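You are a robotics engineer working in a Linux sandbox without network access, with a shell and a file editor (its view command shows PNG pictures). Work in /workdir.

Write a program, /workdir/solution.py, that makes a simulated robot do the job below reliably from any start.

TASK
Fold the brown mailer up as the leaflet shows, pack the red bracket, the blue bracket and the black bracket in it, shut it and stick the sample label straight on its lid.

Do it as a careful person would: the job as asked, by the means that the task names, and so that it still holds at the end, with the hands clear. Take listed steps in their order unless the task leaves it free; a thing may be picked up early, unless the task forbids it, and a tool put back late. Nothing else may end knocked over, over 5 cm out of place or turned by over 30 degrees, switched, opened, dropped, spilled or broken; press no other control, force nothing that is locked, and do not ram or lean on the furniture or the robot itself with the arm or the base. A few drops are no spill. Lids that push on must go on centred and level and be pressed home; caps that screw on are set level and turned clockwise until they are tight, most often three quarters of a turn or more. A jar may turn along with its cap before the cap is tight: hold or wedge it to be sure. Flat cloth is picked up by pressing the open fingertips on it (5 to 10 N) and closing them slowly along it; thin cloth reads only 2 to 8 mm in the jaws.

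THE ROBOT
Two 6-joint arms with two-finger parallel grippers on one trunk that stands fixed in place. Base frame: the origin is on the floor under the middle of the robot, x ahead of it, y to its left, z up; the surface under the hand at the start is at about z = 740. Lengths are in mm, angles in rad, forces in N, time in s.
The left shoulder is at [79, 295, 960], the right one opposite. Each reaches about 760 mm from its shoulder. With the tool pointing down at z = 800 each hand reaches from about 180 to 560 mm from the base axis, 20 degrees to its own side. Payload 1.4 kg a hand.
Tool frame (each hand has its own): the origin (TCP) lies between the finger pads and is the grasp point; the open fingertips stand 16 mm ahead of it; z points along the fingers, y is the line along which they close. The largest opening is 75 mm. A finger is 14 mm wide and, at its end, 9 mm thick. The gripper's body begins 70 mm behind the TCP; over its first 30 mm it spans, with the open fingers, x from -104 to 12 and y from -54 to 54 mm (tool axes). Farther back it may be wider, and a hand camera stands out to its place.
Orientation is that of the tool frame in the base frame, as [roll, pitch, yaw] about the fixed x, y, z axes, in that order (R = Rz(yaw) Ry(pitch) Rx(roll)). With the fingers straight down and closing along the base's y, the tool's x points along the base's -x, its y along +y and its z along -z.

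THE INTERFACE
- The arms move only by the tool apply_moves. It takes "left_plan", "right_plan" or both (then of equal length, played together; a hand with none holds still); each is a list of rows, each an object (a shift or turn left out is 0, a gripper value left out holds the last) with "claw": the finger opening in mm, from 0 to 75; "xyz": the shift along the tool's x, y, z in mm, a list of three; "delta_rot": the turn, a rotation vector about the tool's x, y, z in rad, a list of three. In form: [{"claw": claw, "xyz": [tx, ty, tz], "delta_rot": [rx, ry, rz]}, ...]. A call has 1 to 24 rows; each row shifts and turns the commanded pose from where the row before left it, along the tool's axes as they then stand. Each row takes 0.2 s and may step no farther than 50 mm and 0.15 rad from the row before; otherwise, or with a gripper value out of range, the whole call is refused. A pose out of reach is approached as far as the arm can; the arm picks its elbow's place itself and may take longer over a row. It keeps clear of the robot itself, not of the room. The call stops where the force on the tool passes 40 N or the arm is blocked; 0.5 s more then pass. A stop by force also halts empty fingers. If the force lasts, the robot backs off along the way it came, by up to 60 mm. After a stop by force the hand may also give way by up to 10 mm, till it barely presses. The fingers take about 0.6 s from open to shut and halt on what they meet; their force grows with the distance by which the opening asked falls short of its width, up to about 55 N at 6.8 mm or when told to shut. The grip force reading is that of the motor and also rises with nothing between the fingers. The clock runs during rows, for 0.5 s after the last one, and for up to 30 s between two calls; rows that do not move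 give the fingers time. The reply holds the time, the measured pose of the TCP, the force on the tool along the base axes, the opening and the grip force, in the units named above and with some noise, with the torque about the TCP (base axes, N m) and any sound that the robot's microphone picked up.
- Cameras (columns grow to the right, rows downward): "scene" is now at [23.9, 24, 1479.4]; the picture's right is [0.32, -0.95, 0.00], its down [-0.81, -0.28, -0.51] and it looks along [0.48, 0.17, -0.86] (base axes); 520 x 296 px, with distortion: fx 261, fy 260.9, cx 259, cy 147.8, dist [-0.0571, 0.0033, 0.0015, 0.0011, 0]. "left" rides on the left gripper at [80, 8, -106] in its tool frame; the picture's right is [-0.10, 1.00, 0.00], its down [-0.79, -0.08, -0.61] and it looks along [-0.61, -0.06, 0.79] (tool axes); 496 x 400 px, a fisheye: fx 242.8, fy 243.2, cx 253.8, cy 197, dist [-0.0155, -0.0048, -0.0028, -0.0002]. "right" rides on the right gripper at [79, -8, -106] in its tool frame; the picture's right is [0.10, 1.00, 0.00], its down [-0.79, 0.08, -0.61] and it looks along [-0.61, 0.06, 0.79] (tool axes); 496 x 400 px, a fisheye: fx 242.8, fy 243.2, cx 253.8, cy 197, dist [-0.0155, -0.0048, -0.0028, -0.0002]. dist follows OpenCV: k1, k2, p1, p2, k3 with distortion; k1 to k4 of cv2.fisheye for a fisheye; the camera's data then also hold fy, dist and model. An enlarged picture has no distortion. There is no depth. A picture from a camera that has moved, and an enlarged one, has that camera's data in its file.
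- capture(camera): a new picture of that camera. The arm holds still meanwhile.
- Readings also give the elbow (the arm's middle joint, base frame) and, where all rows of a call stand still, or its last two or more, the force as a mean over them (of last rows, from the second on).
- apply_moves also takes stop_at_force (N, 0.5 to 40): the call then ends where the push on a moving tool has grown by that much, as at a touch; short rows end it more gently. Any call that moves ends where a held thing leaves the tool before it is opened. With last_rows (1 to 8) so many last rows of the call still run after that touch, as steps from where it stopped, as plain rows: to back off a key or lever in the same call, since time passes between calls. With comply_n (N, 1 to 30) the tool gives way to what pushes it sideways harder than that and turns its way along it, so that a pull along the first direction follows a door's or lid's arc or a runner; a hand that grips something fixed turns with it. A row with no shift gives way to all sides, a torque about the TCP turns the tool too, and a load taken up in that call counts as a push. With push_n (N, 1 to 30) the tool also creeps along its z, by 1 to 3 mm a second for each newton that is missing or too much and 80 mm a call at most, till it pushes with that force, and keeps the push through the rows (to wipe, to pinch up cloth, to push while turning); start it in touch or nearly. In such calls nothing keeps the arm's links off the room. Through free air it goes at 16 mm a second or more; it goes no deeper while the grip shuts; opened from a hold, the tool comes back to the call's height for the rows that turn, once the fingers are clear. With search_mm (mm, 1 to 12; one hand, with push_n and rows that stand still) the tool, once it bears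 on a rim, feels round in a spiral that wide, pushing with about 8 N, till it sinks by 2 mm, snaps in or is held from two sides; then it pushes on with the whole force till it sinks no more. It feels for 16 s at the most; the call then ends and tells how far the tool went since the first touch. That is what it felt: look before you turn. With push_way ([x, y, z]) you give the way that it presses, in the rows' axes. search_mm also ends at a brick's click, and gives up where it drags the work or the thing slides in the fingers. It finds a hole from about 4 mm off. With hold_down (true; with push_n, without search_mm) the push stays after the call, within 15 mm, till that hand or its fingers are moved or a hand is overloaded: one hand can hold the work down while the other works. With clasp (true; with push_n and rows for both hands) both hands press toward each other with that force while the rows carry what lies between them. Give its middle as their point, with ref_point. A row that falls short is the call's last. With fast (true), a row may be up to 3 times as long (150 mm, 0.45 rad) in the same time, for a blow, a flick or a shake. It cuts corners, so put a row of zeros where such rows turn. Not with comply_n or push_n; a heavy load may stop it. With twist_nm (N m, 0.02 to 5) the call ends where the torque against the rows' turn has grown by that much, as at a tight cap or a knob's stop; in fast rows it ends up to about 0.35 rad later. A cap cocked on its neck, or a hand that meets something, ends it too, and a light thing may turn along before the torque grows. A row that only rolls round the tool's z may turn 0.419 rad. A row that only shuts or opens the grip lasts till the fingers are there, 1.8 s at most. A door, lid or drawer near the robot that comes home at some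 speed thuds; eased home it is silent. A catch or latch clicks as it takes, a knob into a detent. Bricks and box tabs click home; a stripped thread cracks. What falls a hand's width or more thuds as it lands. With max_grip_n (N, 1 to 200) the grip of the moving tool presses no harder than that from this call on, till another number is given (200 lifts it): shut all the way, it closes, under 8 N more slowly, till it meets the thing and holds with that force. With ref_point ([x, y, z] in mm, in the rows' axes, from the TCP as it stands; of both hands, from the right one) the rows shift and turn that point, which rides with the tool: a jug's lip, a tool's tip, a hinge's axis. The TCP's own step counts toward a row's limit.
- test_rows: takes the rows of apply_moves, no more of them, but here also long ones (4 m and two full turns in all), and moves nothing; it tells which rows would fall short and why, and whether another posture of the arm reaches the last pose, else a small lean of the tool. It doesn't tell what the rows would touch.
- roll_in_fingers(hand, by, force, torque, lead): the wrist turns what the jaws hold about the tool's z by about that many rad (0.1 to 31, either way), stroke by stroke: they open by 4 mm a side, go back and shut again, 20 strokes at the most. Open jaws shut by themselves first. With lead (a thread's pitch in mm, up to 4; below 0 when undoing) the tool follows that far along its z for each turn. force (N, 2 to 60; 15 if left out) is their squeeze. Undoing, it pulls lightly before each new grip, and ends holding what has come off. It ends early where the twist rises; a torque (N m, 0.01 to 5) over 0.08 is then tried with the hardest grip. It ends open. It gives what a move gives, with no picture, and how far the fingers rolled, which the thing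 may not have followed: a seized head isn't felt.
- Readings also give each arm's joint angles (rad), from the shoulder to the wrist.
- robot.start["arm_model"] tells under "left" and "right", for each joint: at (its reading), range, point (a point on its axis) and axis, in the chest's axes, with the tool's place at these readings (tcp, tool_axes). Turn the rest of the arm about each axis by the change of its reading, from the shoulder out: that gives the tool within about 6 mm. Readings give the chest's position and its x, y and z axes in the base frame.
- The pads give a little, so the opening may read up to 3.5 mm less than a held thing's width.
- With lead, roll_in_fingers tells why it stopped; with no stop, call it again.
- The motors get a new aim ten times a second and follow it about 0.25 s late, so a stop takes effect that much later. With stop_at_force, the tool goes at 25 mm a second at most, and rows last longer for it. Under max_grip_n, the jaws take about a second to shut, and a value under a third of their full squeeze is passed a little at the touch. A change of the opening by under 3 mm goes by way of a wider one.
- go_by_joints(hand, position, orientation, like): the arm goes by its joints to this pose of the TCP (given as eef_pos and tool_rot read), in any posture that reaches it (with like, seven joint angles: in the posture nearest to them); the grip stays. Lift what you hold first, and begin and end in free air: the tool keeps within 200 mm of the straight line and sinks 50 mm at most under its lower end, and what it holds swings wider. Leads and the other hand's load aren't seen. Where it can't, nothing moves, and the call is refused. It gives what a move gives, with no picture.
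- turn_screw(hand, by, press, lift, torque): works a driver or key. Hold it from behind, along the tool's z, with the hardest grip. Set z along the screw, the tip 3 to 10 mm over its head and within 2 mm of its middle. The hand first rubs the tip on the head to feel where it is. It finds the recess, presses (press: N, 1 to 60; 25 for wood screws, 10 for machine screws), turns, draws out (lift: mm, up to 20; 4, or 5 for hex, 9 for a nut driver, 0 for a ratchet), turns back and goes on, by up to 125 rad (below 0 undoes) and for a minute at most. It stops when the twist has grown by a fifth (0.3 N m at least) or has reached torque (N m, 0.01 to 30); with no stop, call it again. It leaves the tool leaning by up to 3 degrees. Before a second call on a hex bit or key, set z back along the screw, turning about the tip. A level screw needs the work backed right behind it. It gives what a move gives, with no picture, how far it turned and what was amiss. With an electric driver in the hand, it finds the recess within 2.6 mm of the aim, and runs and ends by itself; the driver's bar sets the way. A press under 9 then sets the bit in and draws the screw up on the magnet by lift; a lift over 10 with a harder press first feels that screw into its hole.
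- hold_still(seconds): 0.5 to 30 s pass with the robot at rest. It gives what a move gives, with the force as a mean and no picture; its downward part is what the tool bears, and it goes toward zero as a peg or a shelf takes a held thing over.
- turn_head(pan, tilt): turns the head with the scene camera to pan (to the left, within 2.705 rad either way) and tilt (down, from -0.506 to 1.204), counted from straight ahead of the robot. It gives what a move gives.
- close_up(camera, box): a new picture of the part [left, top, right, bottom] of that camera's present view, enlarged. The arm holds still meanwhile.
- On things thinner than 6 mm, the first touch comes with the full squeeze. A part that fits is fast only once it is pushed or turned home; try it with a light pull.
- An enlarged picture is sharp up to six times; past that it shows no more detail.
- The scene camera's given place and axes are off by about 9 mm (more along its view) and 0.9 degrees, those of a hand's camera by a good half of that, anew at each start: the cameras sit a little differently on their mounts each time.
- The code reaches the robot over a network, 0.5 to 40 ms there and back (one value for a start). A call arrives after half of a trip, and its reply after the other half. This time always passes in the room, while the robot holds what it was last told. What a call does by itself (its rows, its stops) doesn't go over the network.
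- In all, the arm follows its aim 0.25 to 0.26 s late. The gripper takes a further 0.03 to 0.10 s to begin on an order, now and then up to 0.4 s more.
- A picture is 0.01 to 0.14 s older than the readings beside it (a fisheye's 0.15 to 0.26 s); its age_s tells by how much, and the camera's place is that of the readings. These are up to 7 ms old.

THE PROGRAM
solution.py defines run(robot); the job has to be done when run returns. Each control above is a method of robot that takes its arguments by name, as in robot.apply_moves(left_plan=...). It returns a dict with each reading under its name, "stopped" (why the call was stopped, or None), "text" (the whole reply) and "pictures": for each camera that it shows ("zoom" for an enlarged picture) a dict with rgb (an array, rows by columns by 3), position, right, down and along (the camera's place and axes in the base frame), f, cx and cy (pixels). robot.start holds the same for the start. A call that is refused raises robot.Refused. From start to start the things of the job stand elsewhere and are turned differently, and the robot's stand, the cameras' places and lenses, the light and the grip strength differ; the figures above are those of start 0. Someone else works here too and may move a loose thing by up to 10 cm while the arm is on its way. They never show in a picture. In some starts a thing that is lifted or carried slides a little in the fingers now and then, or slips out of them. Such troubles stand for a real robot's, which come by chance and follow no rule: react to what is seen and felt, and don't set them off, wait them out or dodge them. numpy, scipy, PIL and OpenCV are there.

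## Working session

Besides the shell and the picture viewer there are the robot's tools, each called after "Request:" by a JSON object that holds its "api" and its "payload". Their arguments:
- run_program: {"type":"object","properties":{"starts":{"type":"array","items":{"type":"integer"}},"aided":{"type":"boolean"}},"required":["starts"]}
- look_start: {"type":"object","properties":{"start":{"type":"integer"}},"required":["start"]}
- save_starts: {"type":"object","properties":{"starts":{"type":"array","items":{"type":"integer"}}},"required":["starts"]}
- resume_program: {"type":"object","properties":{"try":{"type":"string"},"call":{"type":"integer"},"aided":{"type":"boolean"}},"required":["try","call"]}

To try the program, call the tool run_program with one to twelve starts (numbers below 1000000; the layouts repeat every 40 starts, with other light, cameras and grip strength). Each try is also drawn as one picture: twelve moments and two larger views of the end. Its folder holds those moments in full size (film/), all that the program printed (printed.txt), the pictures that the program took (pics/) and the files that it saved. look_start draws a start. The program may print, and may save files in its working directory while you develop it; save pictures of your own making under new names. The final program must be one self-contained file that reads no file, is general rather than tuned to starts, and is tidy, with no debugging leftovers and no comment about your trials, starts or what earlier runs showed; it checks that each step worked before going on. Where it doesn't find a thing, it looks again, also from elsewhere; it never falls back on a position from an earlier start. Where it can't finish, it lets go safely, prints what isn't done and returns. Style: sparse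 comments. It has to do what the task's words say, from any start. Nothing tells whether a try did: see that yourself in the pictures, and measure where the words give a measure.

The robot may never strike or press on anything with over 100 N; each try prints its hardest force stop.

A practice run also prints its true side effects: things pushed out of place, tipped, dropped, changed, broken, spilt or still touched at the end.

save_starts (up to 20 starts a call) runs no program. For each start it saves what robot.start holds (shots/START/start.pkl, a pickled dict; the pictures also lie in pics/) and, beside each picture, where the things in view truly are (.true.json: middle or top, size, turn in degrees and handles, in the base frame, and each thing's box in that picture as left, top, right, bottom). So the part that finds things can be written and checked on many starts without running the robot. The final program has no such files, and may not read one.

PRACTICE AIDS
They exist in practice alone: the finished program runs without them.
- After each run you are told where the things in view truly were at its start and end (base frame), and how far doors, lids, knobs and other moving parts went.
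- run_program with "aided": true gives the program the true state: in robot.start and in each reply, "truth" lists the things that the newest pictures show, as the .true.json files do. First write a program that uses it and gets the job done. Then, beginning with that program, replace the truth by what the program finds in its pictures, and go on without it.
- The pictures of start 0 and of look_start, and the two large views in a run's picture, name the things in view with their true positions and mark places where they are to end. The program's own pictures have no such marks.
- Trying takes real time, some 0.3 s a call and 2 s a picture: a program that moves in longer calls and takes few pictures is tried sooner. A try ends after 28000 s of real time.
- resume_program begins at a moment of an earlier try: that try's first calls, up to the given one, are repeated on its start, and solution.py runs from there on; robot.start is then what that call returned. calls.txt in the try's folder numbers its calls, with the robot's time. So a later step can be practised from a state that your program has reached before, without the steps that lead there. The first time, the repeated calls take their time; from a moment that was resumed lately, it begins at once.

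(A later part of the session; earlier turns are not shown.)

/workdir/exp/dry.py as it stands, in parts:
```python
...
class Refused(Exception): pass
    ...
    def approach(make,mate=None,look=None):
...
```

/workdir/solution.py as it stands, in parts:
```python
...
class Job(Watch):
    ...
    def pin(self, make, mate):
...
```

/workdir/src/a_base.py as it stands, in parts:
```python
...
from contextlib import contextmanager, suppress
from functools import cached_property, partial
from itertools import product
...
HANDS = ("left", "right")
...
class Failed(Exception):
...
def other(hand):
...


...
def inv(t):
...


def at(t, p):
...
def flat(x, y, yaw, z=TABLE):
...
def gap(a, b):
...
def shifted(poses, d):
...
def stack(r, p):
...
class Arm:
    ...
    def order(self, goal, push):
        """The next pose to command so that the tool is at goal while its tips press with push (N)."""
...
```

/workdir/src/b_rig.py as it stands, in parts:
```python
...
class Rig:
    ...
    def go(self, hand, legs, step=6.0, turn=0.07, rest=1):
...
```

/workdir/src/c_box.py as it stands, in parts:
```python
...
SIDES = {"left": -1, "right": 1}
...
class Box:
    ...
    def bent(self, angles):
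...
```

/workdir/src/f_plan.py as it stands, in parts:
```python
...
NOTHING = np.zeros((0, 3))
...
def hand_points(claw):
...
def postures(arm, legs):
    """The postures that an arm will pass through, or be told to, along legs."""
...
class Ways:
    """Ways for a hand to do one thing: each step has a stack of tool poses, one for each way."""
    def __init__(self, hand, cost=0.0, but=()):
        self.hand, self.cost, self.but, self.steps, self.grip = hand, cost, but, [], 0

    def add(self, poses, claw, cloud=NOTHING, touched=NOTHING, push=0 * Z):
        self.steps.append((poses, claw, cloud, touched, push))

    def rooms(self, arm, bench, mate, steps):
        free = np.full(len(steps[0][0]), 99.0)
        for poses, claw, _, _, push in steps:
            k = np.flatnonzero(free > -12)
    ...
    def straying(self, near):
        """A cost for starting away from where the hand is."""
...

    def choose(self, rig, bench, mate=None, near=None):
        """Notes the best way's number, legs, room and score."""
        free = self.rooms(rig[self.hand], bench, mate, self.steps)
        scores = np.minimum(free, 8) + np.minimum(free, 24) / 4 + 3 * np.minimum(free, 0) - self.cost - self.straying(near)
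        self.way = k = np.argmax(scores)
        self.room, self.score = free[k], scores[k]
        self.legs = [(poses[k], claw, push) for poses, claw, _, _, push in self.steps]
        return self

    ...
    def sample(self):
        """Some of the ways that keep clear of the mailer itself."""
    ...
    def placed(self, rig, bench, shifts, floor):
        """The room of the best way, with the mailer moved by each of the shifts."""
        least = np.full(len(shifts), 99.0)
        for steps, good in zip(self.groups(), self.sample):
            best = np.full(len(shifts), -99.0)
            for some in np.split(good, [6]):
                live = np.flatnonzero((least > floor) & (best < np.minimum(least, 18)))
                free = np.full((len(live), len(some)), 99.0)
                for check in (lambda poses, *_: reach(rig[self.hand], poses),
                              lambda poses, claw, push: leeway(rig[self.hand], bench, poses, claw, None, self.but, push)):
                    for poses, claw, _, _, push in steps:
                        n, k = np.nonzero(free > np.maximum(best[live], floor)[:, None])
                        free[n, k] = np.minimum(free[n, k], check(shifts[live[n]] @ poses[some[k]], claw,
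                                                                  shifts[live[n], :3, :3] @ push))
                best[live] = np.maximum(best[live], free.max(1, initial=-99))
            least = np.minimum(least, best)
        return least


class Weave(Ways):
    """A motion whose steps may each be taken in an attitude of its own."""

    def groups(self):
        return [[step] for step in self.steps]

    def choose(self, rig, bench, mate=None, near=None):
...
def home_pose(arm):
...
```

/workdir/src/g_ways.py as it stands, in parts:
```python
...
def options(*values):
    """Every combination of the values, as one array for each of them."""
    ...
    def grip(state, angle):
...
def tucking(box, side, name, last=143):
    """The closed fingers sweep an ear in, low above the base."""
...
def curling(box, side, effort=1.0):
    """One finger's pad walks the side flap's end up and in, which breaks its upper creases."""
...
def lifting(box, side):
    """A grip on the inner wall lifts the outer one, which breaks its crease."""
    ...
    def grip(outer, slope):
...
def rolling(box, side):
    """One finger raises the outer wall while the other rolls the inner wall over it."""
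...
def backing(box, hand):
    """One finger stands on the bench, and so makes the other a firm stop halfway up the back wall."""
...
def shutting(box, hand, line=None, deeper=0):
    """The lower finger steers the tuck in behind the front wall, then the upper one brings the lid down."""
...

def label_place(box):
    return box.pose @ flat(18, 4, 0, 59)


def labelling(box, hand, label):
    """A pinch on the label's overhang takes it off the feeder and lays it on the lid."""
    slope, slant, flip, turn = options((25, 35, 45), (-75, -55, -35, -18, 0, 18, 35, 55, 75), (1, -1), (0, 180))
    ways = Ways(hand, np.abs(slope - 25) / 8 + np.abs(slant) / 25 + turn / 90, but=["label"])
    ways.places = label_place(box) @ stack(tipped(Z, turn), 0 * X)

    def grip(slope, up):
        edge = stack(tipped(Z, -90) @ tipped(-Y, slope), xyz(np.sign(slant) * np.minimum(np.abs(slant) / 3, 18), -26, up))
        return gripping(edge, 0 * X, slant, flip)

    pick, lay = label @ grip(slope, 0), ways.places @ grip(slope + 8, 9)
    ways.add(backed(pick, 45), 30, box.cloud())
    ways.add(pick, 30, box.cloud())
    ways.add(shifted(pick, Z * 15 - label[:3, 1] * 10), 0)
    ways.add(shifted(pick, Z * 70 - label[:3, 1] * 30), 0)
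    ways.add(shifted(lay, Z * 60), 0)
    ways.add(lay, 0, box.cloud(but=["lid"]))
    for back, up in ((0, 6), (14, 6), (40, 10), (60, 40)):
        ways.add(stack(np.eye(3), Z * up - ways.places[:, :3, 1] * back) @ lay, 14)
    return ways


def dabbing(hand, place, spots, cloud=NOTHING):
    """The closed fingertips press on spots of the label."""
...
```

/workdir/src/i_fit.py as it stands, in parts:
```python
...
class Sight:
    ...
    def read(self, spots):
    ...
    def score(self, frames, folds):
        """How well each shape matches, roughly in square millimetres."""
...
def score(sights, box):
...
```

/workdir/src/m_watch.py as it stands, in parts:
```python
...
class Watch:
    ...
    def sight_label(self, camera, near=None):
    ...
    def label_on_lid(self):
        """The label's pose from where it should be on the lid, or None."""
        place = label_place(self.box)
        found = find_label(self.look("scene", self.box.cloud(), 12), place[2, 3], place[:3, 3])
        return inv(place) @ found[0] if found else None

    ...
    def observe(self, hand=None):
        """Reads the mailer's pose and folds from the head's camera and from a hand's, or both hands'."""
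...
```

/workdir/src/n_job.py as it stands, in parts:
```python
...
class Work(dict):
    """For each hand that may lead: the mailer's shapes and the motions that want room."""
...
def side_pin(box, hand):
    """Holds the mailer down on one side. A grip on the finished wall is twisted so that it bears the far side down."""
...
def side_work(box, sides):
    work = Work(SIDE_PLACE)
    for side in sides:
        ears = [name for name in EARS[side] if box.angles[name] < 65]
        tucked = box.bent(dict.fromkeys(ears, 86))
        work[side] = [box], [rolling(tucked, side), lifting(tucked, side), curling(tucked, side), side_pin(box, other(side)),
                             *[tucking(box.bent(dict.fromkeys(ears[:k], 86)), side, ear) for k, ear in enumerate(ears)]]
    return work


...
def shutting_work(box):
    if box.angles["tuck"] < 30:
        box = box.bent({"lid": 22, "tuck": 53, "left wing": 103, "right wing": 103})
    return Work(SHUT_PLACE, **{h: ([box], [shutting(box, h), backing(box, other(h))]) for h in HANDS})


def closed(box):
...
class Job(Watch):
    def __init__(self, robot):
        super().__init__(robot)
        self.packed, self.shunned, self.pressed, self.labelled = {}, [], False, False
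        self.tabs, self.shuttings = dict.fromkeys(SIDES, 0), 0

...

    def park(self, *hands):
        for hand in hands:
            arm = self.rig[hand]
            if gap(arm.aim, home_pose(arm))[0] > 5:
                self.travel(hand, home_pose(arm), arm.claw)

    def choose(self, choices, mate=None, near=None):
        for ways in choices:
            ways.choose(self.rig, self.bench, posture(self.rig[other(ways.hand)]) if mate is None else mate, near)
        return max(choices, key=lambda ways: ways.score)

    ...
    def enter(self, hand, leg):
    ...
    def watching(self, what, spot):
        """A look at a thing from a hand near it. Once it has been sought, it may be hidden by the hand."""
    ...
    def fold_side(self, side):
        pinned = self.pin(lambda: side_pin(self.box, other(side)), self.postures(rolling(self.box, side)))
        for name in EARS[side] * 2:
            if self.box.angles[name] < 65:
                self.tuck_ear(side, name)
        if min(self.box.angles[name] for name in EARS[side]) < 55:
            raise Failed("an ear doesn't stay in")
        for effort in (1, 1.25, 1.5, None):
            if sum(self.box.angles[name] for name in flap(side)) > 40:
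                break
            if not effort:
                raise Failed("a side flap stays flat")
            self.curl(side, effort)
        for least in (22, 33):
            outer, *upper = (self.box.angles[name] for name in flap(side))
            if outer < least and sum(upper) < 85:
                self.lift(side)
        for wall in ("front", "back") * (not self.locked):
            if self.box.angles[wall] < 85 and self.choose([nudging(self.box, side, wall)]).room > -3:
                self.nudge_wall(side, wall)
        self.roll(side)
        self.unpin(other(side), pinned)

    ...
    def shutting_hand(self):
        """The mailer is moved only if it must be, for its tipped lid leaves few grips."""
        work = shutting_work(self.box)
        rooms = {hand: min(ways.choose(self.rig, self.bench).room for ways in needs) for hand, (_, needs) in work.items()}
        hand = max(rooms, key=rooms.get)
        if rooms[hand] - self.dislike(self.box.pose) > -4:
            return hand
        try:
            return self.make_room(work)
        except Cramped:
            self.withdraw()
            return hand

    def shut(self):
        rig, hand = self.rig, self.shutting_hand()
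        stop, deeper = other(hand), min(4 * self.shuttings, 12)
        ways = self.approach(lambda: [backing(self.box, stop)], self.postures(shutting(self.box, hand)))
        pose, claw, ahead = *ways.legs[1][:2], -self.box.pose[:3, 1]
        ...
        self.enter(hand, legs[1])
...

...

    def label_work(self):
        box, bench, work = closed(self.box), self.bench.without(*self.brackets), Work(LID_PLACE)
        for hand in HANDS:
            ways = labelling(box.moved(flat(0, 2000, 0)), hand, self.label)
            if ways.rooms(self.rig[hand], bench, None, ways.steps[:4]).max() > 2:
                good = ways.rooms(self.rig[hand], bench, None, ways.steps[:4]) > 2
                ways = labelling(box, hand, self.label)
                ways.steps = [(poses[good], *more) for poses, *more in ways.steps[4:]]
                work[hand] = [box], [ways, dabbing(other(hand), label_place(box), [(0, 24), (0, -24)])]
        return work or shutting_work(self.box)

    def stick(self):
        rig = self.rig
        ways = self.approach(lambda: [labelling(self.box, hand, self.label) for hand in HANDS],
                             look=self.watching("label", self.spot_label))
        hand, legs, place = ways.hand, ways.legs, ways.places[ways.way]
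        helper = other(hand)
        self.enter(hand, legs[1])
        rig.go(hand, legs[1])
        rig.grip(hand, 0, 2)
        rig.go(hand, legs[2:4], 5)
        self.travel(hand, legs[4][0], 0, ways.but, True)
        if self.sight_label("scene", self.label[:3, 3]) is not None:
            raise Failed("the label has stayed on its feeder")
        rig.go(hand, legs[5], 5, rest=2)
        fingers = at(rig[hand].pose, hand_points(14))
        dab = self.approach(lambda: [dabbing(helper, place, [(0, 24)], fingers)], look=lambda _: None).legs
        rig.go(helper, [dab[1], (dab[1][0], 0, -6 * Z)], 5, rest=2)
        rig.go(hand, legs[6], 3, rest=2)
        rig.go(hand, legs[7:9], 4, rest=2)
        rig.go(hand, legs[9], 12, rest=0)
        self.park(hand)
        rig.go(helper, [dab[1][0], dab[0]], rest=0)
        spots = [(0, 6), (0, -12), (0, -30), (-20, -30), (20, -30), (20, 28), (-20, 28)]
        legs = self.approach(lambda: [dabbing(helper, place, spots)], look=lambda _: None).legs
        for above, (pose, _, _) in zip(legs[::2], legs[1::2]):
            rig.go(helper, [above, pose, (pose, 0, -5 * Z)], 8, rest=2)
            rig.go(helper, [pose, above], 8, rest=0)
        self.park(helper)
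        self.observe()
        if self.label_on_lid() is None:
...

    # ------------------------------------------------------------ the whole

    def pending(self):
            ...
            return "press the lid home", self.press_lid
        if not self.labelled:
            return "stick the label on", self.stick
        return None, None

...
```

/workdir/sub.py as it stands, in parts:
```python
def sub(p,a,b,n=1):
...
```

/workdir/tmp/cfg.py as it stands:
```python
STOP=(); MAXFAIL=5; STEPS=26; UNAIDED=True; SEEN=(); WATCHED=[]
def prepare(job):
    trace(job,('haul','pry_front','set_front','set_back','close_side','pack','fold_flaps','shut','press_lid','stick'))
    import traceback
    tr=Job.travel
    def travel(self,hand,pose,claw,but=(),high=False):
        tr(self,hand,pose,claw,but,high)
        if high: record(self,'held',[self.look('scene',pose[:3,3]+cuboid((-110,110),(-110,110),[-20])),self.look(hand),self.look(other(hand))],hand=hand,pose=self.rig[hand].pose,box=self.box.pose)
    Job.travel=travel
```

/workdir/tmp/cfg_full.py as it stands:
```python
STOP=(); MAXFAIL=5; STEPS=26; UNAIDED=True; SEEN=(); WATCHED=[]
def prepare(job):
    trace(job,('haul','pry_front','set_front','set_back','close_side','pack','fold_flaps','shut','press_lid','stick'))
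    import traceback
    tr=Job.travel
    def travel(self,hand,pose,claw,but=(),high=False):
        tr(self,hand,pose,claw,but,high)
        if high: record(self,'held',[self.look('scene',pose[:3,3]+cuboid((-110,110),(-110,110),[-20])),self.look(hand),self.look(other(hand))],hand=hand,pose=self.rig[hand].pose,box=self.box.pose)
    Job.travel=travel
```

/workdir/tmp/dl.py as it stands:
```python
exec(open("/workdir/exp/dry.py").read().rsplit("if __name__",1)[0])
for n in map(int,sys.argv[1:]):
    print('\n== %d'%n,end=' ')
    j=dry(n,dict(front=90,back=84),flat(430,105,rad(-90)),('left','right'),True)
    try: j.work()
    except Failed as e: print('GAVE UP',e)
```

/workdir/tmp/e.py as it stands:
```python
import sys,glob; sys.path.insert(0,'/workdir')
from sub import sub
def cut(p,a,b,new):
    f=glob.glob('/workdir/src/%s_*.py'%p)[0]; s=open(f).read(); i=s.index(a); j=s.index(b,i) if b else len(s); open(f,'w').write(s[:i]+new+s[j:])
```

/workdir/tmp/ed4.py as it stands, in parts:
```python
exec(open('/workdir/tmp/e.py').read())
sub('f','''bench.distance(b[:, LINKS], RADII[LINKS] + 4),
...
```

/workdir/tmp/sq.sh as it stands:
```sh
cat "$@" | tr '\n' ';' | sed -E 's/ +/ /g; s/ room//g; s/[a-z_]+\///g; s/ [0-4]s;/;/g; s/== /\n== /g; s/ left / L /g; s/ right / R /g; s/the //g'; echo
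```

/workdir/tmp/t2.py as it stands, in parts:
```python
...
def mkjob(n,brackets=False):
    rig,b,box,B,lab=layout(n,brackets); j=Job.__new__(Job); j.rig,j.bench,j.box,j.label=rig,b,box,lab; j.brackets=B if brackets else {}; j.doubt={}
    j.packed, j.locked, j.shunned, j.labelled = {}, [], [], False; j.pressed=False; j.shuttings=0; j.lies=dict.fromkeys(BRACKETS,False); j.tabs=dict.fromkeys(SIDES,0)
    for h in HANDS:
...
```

```bash
cd /workdir; cat > tmp/ed6.py <<'EOF'
exec(open('/workdir/tmp/e.py').read())
sub('f','''        self.hand, self.cost, self.but, self.steps, self.grip = hand, cost, but, [], 0
''','''        self.hand, self.cost, self.but, self.steps, self.grip = hand, cost, but, [], 0
        self.helper, self.together = None, slice(None)

    def helped(self, helper, together=slice(None)):
        """Names ways for the other hand, one of which has to fit in beside these steps."""
        self.helper, self.together = helper, together
        return self
''')
cut('f','    def choose(self, rig, bench, mate=None, near=None):\n        """Notes','        self.way = k = np.argmax','''    def scores(self, free, near=None):
        return np.minimum(free, 8) + np.minimum(free, 24) / 4 + 3 * np.minimum(free, 0) - self.cost - self.straying(near)

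    def shared(self, rig, bench, steps, helping, free, order):
        """The room that is left to both hands, for the first few ways of an order."""
        left = np.full(len(free), -99.0)
        for k in order:
            if free[k] > left.max() < 10:
                mate = postures(rig[self.hand], [(poses[k], claw, push) for poses, claw, _, _, push in steps[self.together]])
                left[k] = min(free[k], self.helper.rooms(rig[self.helper.hand], bench, mate, helping).max())
        return left

    def choose(self, rig, bench, mate=None, near=None):
        """Notes the best way's number, legs, room and score."""
        free = self.rooms(rig[self.hand], bench, mate, self.steps)
        if self.helper:
            free = self.shared(rig, bench, self.steps, self.helper.steps, free, np.argsort(-self.scores(free, near))[:12])
        scores = self.scores(free, near)
''')
sub('f','''            least = np.minimum(least, best)
        return least
''','''            least = np.minimum(least, best)
        for n in np.flatnonzero(least > floor) if self.helper else ():
            steps, helping = self.sampled(shifts[n]), self.helper.sampled(shifts[n])
            free = self.rooms(rig[self.hand], bench, None, steps)
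            least[n] = self.shared(rig, bench, steps, helping, free, np.argsort(-free)[:4]).max()
        return least

    def sampled(self, shift):
        return [(shift @ poses[self.sample[0]], claw, NOTHING, NOTHING, shift[:3, :3] @ push) for poses, claw, _, _, push in self.steps]
''')
cut('n','        work[side] = [box], [rolling(tucked','    return work','''        pin, roll = side_pin(box, other(side)), rolling(tucked, side)
        work[side] = [box], [roll, lifting(tucked, side), curling(tucked, side), pin,
                             *[tucking(box.bent(dict.fromkeys(ears[:k], 86)), side, ear) for k, ear in enumerate(ears)],
                             copy(roll).helped(pin, slice(5, None, 4))]
''')
sub('a','from functools','from copy import copy\nfrom functools')
sub('n','''        pinned = self.pin(lambda: side_pin(self.box, other(side)), self.postures(rolling(self.box, side)))''',
'''        pin = partial(side_pin, hand=other(side))
        pinned = self.pin(lambda: pin(self.box), self.postures(rolling(self.box, side).helped(pin(self.box))))''')
sub('n','''    return Work(SHUT_PLACE, **{h: ([box], [shutting(box, h), backing(box, other(h))]) for h in HANDS})''',
'''    stops = {hand: backing(box, other(hand)) for hand in HANDS}
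    return Work(SHUT_PLACE, **{hand: ([box], [stop, shutting(box, hand).helped(stop, slice(1, None, 3))])
                               for hand, stop in stops.items()})''')
sub('n','''        rooms = {hand: min(ways.choose(self.rig, self.bench).room for ways in needs) for hand, (_, needs) in work.items()}''',
'''        rooms = {hand: needs[-1].choose(self.rig, self.bench).room for hand, (_, needs) in work.items()}''')
sub('n','''        ways = self.approach(lambda: [backing(self.box, stop)], self.postures(shutting(self.box, hand)))''',
'''        mate = self.postures(shutting(self.box, hand).helped(backing(self.box, stop)))
        ways = self.approach(lambda: [backing(self.box, stop)], mate)''')
cut('n','    def park(self','    def choose(self','''    def park(self, *hands):
        for hand in hands[:-1]:
            with suppress(Cramped):
                self.park(hand)
        for hand in hands[::-1]:
            arm = self.rig[hand]
            if gap(arm.aim, home_pose(arm))[0] > 5:
                self.travel(hand, home_pose(arm), arm.claw)

''')
cut('g','def labelling(','    def grip(slope, up)','''def labelling(box, hand, label, place):
    """A pinch on the label's overhang takes it off the feeder and lays it on the lid."""
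    slope, slant, flip = options((25, 35, 45), (-75, -55, -35, -18, 0, 18, 35, 55, 75), (1, -1))
    ways = Ways(hand, np.abs(slope - 25) / 8 + np.abs(slant) / 25, but=["label"])
    ways.place = place

''')
sub('g','ways.places @ grip(slope + 8, 9)','place @ grip(slope + 8, 9)')
sub('g','''        ways.add(stack(np.eye(3), Z * up - ways.places[:, :3, 1] * back) @ lay, 14)
    return ways''','''        ways.add(shifted(lay, Z * up - place[:3, 1] * back), 14)
    return ways.helped(dabbing(other(hand), place, [FAR_END]), slice(-5, None, 2))''')
sub('g','''def label_place(box):
    return box.pose @ flat(18, 4, 0, 59)
''','''FAR_END = (0, 24)


def label_places(box):
    return [box.pose @ flat(18, 4, turn, 59) for turn in (0, np.pi)]
''')
sub('m','place = label_place(self.box)','place = label_places(self.box)[0]')
cut('n','    def label_work(self):','    # ------------------------------------------------------------ the whole','''    def label_work(self):
        box, work = closed(self.box), Work(SHUT_PLACE)
        for hand, (k, place) in product(HANDS, enumerate(label_places(box))):
            ways = labelling(box, hand, self.label, place)
            picks = [(poses, claw, NOTHING, *more) for poses, claw, _, *more in ways.steps[:4]]
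            good = ways.rooms(self.rig[hand], self.bench, None, picks) > 2
            if good.any():
                ways.steps = [(poses[good], *more) for poses, *more in ways.steps[4:]]
                work["%s %d" % (hand, k)] = [box], [ways]
        return work or shutting_work(self.box)

    def lay_label(self):
        """The label clings to the lower finger, so the other hand holds its far end down while that finger draws out."""
        def make():
            return [labelling(self.box, hand, self.label, place) for hand in HANDS for place in label_places(self.box)]

        rig, ways = self.rig, self.approach(make, look=self.watching("label", self.spot_label))
        hand, helper, legs = ways.hand, other(ways.hand), ways.legs
        self.enter(hand, legs[1])
        rig.go(hand, legs[1])
        rig.grip(hand, 0, 2)
        rig.go(hand, legs[2:4], 5)
        self.travel(hand, legs[4][0], 0, ways.but, True)
        if self.sight_label("scene", self.label[:3, 3]) is not None:
            raise Failed("the label has stayed on its feeder")
        self.laid = True
        rig.go(hand, legs[5], 5, rest=2)
        fingers, mate = at(rig[hand].pose, hand_points(14)), postures(rig[hand], legs[5:])
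        dab = self.approach(lambda: [dabbing(helper, ways.place, [FAR_END], fingers)], mate, lambda _: None).legs
        rig.go(helper, [dab[1], (dab[1][0], 0, -6 * Z)], 5, rest=2)
        rig.go(hand, legs[6], 3, rest=2)
        rig.go(hand, legs[7:9], 4, rest=2)
        rig.go(hand, legs[9], 12, rest=0)
        rig.go(helper, [dab[1][0], dab[0], shifted(dab[0][0], Z * 20)], rest=0)
        self.park(hand, helper)
        self.fixed_end = inv(self.box.pose) @ ways.place

    def smooth_label(self):
        rig, place = self.rig, self.box.pose @ self.fixed_end
        spots = [(0, 6), (0, -12), (0, -30), (-20, -30), (20, -30), (20, 28), (-20, 28)]
        ways = self.approach(lambda: [dabbing(hand, place, spots) for hand in HANDS], look=lambda _: None)
        for above, (pose, _, _) in zip(ways.legs[::2], ways.legs[1::2]):
            rig.go(ways.hand, [above, pose, (pose, 0, -5 * Z)], 8, rest=2)
            rig.go(ways.hand, [pose, above], 8, rest=0)
        self.park(ways.hand)
        self.observe()
        if self.label_on_lid() is None:
            raise Failed("the label isn't to be seen on the lid")
        self.labelled = True

''')
sub('n','''        self.laid = True
''','''        self.laid = inv(self.box.pose) @ ways.place
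''')
sub('n','''        self.fixed_end = inv(self.box.pose) @ ways.place
''','')
sub('n','self.box.pose @ self.fixed_end','self.box.pose @ self.laid')
sub('n','self.tabs, self.shuttings = dict.fromkeys(SIDES, 0), 0','self.tabs, self.shuttings, self.laid = dict.fromkeys(SIDES, 0), 0, None')
sub('n','''        if not self.labelled:
            return "stick the label on", self.stick
''','''        if self.laid is None:
            return "lay the label on the lid", self.lay_label
        if not self.labelled:
            return "press the label on", self.smooth_label
''')
EOF
python3 tmp/ed6.py; sed -i 's/j.shuttings=0;/j.shuttings=0; j.laid=None;/' tmp/t2.py; sed -i "s/'stick')/'lay_label','smooth_label')/" tmp/cfg_full.py; cp tmp/cfg_full.py tmp/cfg.py
export OMP_NUM_THREADS=1; (timeout 500 python3 tmp/dl.py 37 20 1 3 13 36 > tmp/d6.txt 2>&1 &  timeout 500 python3 tmp/dl.py 22 0 30 9 27 12 > tmp/d22.txt 2>&1; wait); bash tmp/sq.sh tmp/d6.txt tmp/d22.txt | sed -E 's/fold wings and tuck \(430 105 -90\);//; s/; (bend|fold_wing|fold_flaps) [LR]//g' | cut -c1-560
```

```text
;
== 37  place (460 5 -90) 7 []; haul L 28 20 20 9 14 11 6; place (500 180 -60) 5 ['9'] 6s;shut lid (500 180 -60); shut L 5; shut R 28;press lid home (496 178 -60); press_lid L 25;lay label on lid (496 178 -60); lay_label R 7; lay_label L 25;press label on (496 178 -60); smooth_label L 32;None (496 178 -60);;
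== 20  place (360 55 -80) 2 [] 7s; haul L 28 9 18 22 4 10 2; place (360 55 -80) 8 ['22'];shut lid (360 55 -80); shut L 5; shut R 7;press lid home (355 54 -80); press_lid L 28;lay label on lid (355 54 -80); lay_label L 5; lay_label R 22;press label on (355 54 -80); smooth_label L 47;None (355 54 -80);;
== 1  place (360 55 -80) 2 [] 9s; haul L 28 17 18 22 4 10 2; place (360 30 -70) 10 ['25'];shut lid (360 30 -70); shut L 5; shut R 6;press lid home (355 28 -70); press_lid L 28;lay label on lid (355 28 -70); lay_label L 6; lay_label R 23;press label on (355 28 -70); smooth_label L 26;None (355 28 -70);;
== 3  place (360 -70 -100) 9 [] 7s; haul L 28 11 18 14 9 10 14; place (380 5 -110) 22 ['22'];shut lid (380 5 -110); shut R 7; shut L 13;press lid home (375 7 -110); press_lid R 28;lay label on lid (375 7 -110); lay_label R 6; lay_label L 23;press label on (375 7 -110); smooth_label R 50;None (375 7 -110);;
== 13  place (400 -45 -100) 11 []; haul L 28 10 18 13 13 10 8; place (380 -20 -110) 15 ['26'];shut lid (380 -20 -110); shut R 6; shut L 13;press lid home (375 -18 -110); press_lid R 28;lay label on lid (375 -18 -110); lay_label R 6; lay_label L 23;press label on (375 -18 -110); smooth_label R 50;None (375 -18 -110);;
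== 36  place (420 -20 -90) 10 []; haul L 28 20 20 14 10 10 10; place (420 55 -80) 13 ['13'] 6s;shut lid (420 55 -80); shut L 5; shut R 28;press lid home (415 54 -80); press_lid L 28;lay label on lid (415 54 -80); lay_label L 7; lay_label R 25;press label on (415 54 -80); smooth_label L 30;None (415 54 -80);;
== 22  place (420 -20 -90) 10 []; haul L 28 20 20 6 10 10 10; place (380 5 -120) 13 ['31'];shut lid (380 5 -120); shut R 6; shut L 14;press lid home (376 8 -120); press_lid L 28;lay label on lid (376 8 -120); lay_label R 6; lay_label L 23;press label on (376 8 -120); smooth_label R 50;None (376 8 -120);;
== 0  place (360 105 -80) 2 [] 11s; haul L 28 9 12 24 7 9 2; place (400 180 -70) 19 ['37'] 8s;shut lid (400 180 -70); shut L 7; shut R 28;press lid home (395 178 -70); press_lid L 28;lay label on lid (395 178 -70); lay_label L 8; lay_label R 9;press label on (395 178 -70); smooth_label L 34;None (395 178 -70);;
== 30  place (360 -70 -100) 6 [] 7s; haul L 28 6 18 14 9 10 14; place (360 -70 -100) 10 ['18'];shut lid (360 -70 -100); shut R 6; shut L 3;press lid home (355 -69 -100); press_lid R 28;lay label on lid (355 -69 -100); lay_label R 5; lay_label L 10;press label on (355 -69 -100); smooth_label R 38;None (355 -69 -100);;
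== 9  place (420 -20 -90) 10 []; haul L 28 20 20 14 10 10 10; place (440 -20 -110) 20 ['20'];shut lid (440 -20 -110); shut R 5; shut L 28;press lid home (435 -18 -110); press_lid R 28;lay label on lid (435 -18 -110); lay_label L 6; lay_label R 23;press label on (435 -18 -110); smooth_label R 25;None (435 -18 -110);;
== 27  place (420 -20 -90) 10 []; haul L 28 20 20 14 10 10 10; place (440 5 -110) 10 ['10'];shut lid (440 5 -110); shut R 3; shut L 28;press lid home (435 7 -110); press_lid R 28;lay label on lid (435 7 -110); lay_label R 7; lay_label L 27;press label on (435 7 -110); smooth_label L 25;None (435 7 -110);;
== 12  place (420 -20 -90) 10 []; haul L 28 20 20 12 10 10 10; place (400 5 -110) 25 ['29'] 7s;shut lid (400 5 -110); shut R 7; shut L 23;press lid home (395 7 -110); press_lid R 28;lay label on lid (395 7 -110); lay_label R 8; lay_label L 28;press label on (395 7 -110); smooth_label R 41;None (395 7 -110);
```

```bash
cd /workdir && ls && wc -l src/*.py && cat tmp/cfg.py && ls keep | tail -5
```

```text
build.py
exp
keep
lg.py
lg.sh
mont.py
old
pics
runs
shots
solution.py
src
start0
sub.py
tmp
tr.sh
   303 src/a_base.py
   163 src/b_rig.py
   109 src/c_box.py
   147 src/d_see.py
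   119 src/e_cal.py
   417 src/f_plan.py
   521 src/g_ways.py
   159 src/h_find.py
   227 src/i_fit.py
   111 src/m_watch.py
   897 src/n_job.py
  3173 total
STOP=(); MAXFAIL=5; STEPS=26; UNAIDED=True; SEEN=(); WATCHED=[]
def prepare(job):
    trace(job,('haul','pry_front','set_front','set_back','close_side','pack','fold_flaps','shut','press_lid','lay_label','smooth_label'))
    import traceback
    tr=Job.travel
    def travel(self,hand,pose,claw,but=(),high=False):
        tr(self,hand,pose,claw,but,high)
        if high: record(self,'held',[self.look('scene',pose[:3,3]+cuboid((-110,110),(-110,110),[-20])),self.look(hand),self.look(other(hand))],hand=hand,pose=self.rig[hand].pose,box=self.box.pose)
    Job.travel=travel
src_126
src_127
src_128
src_128b
src_129
```

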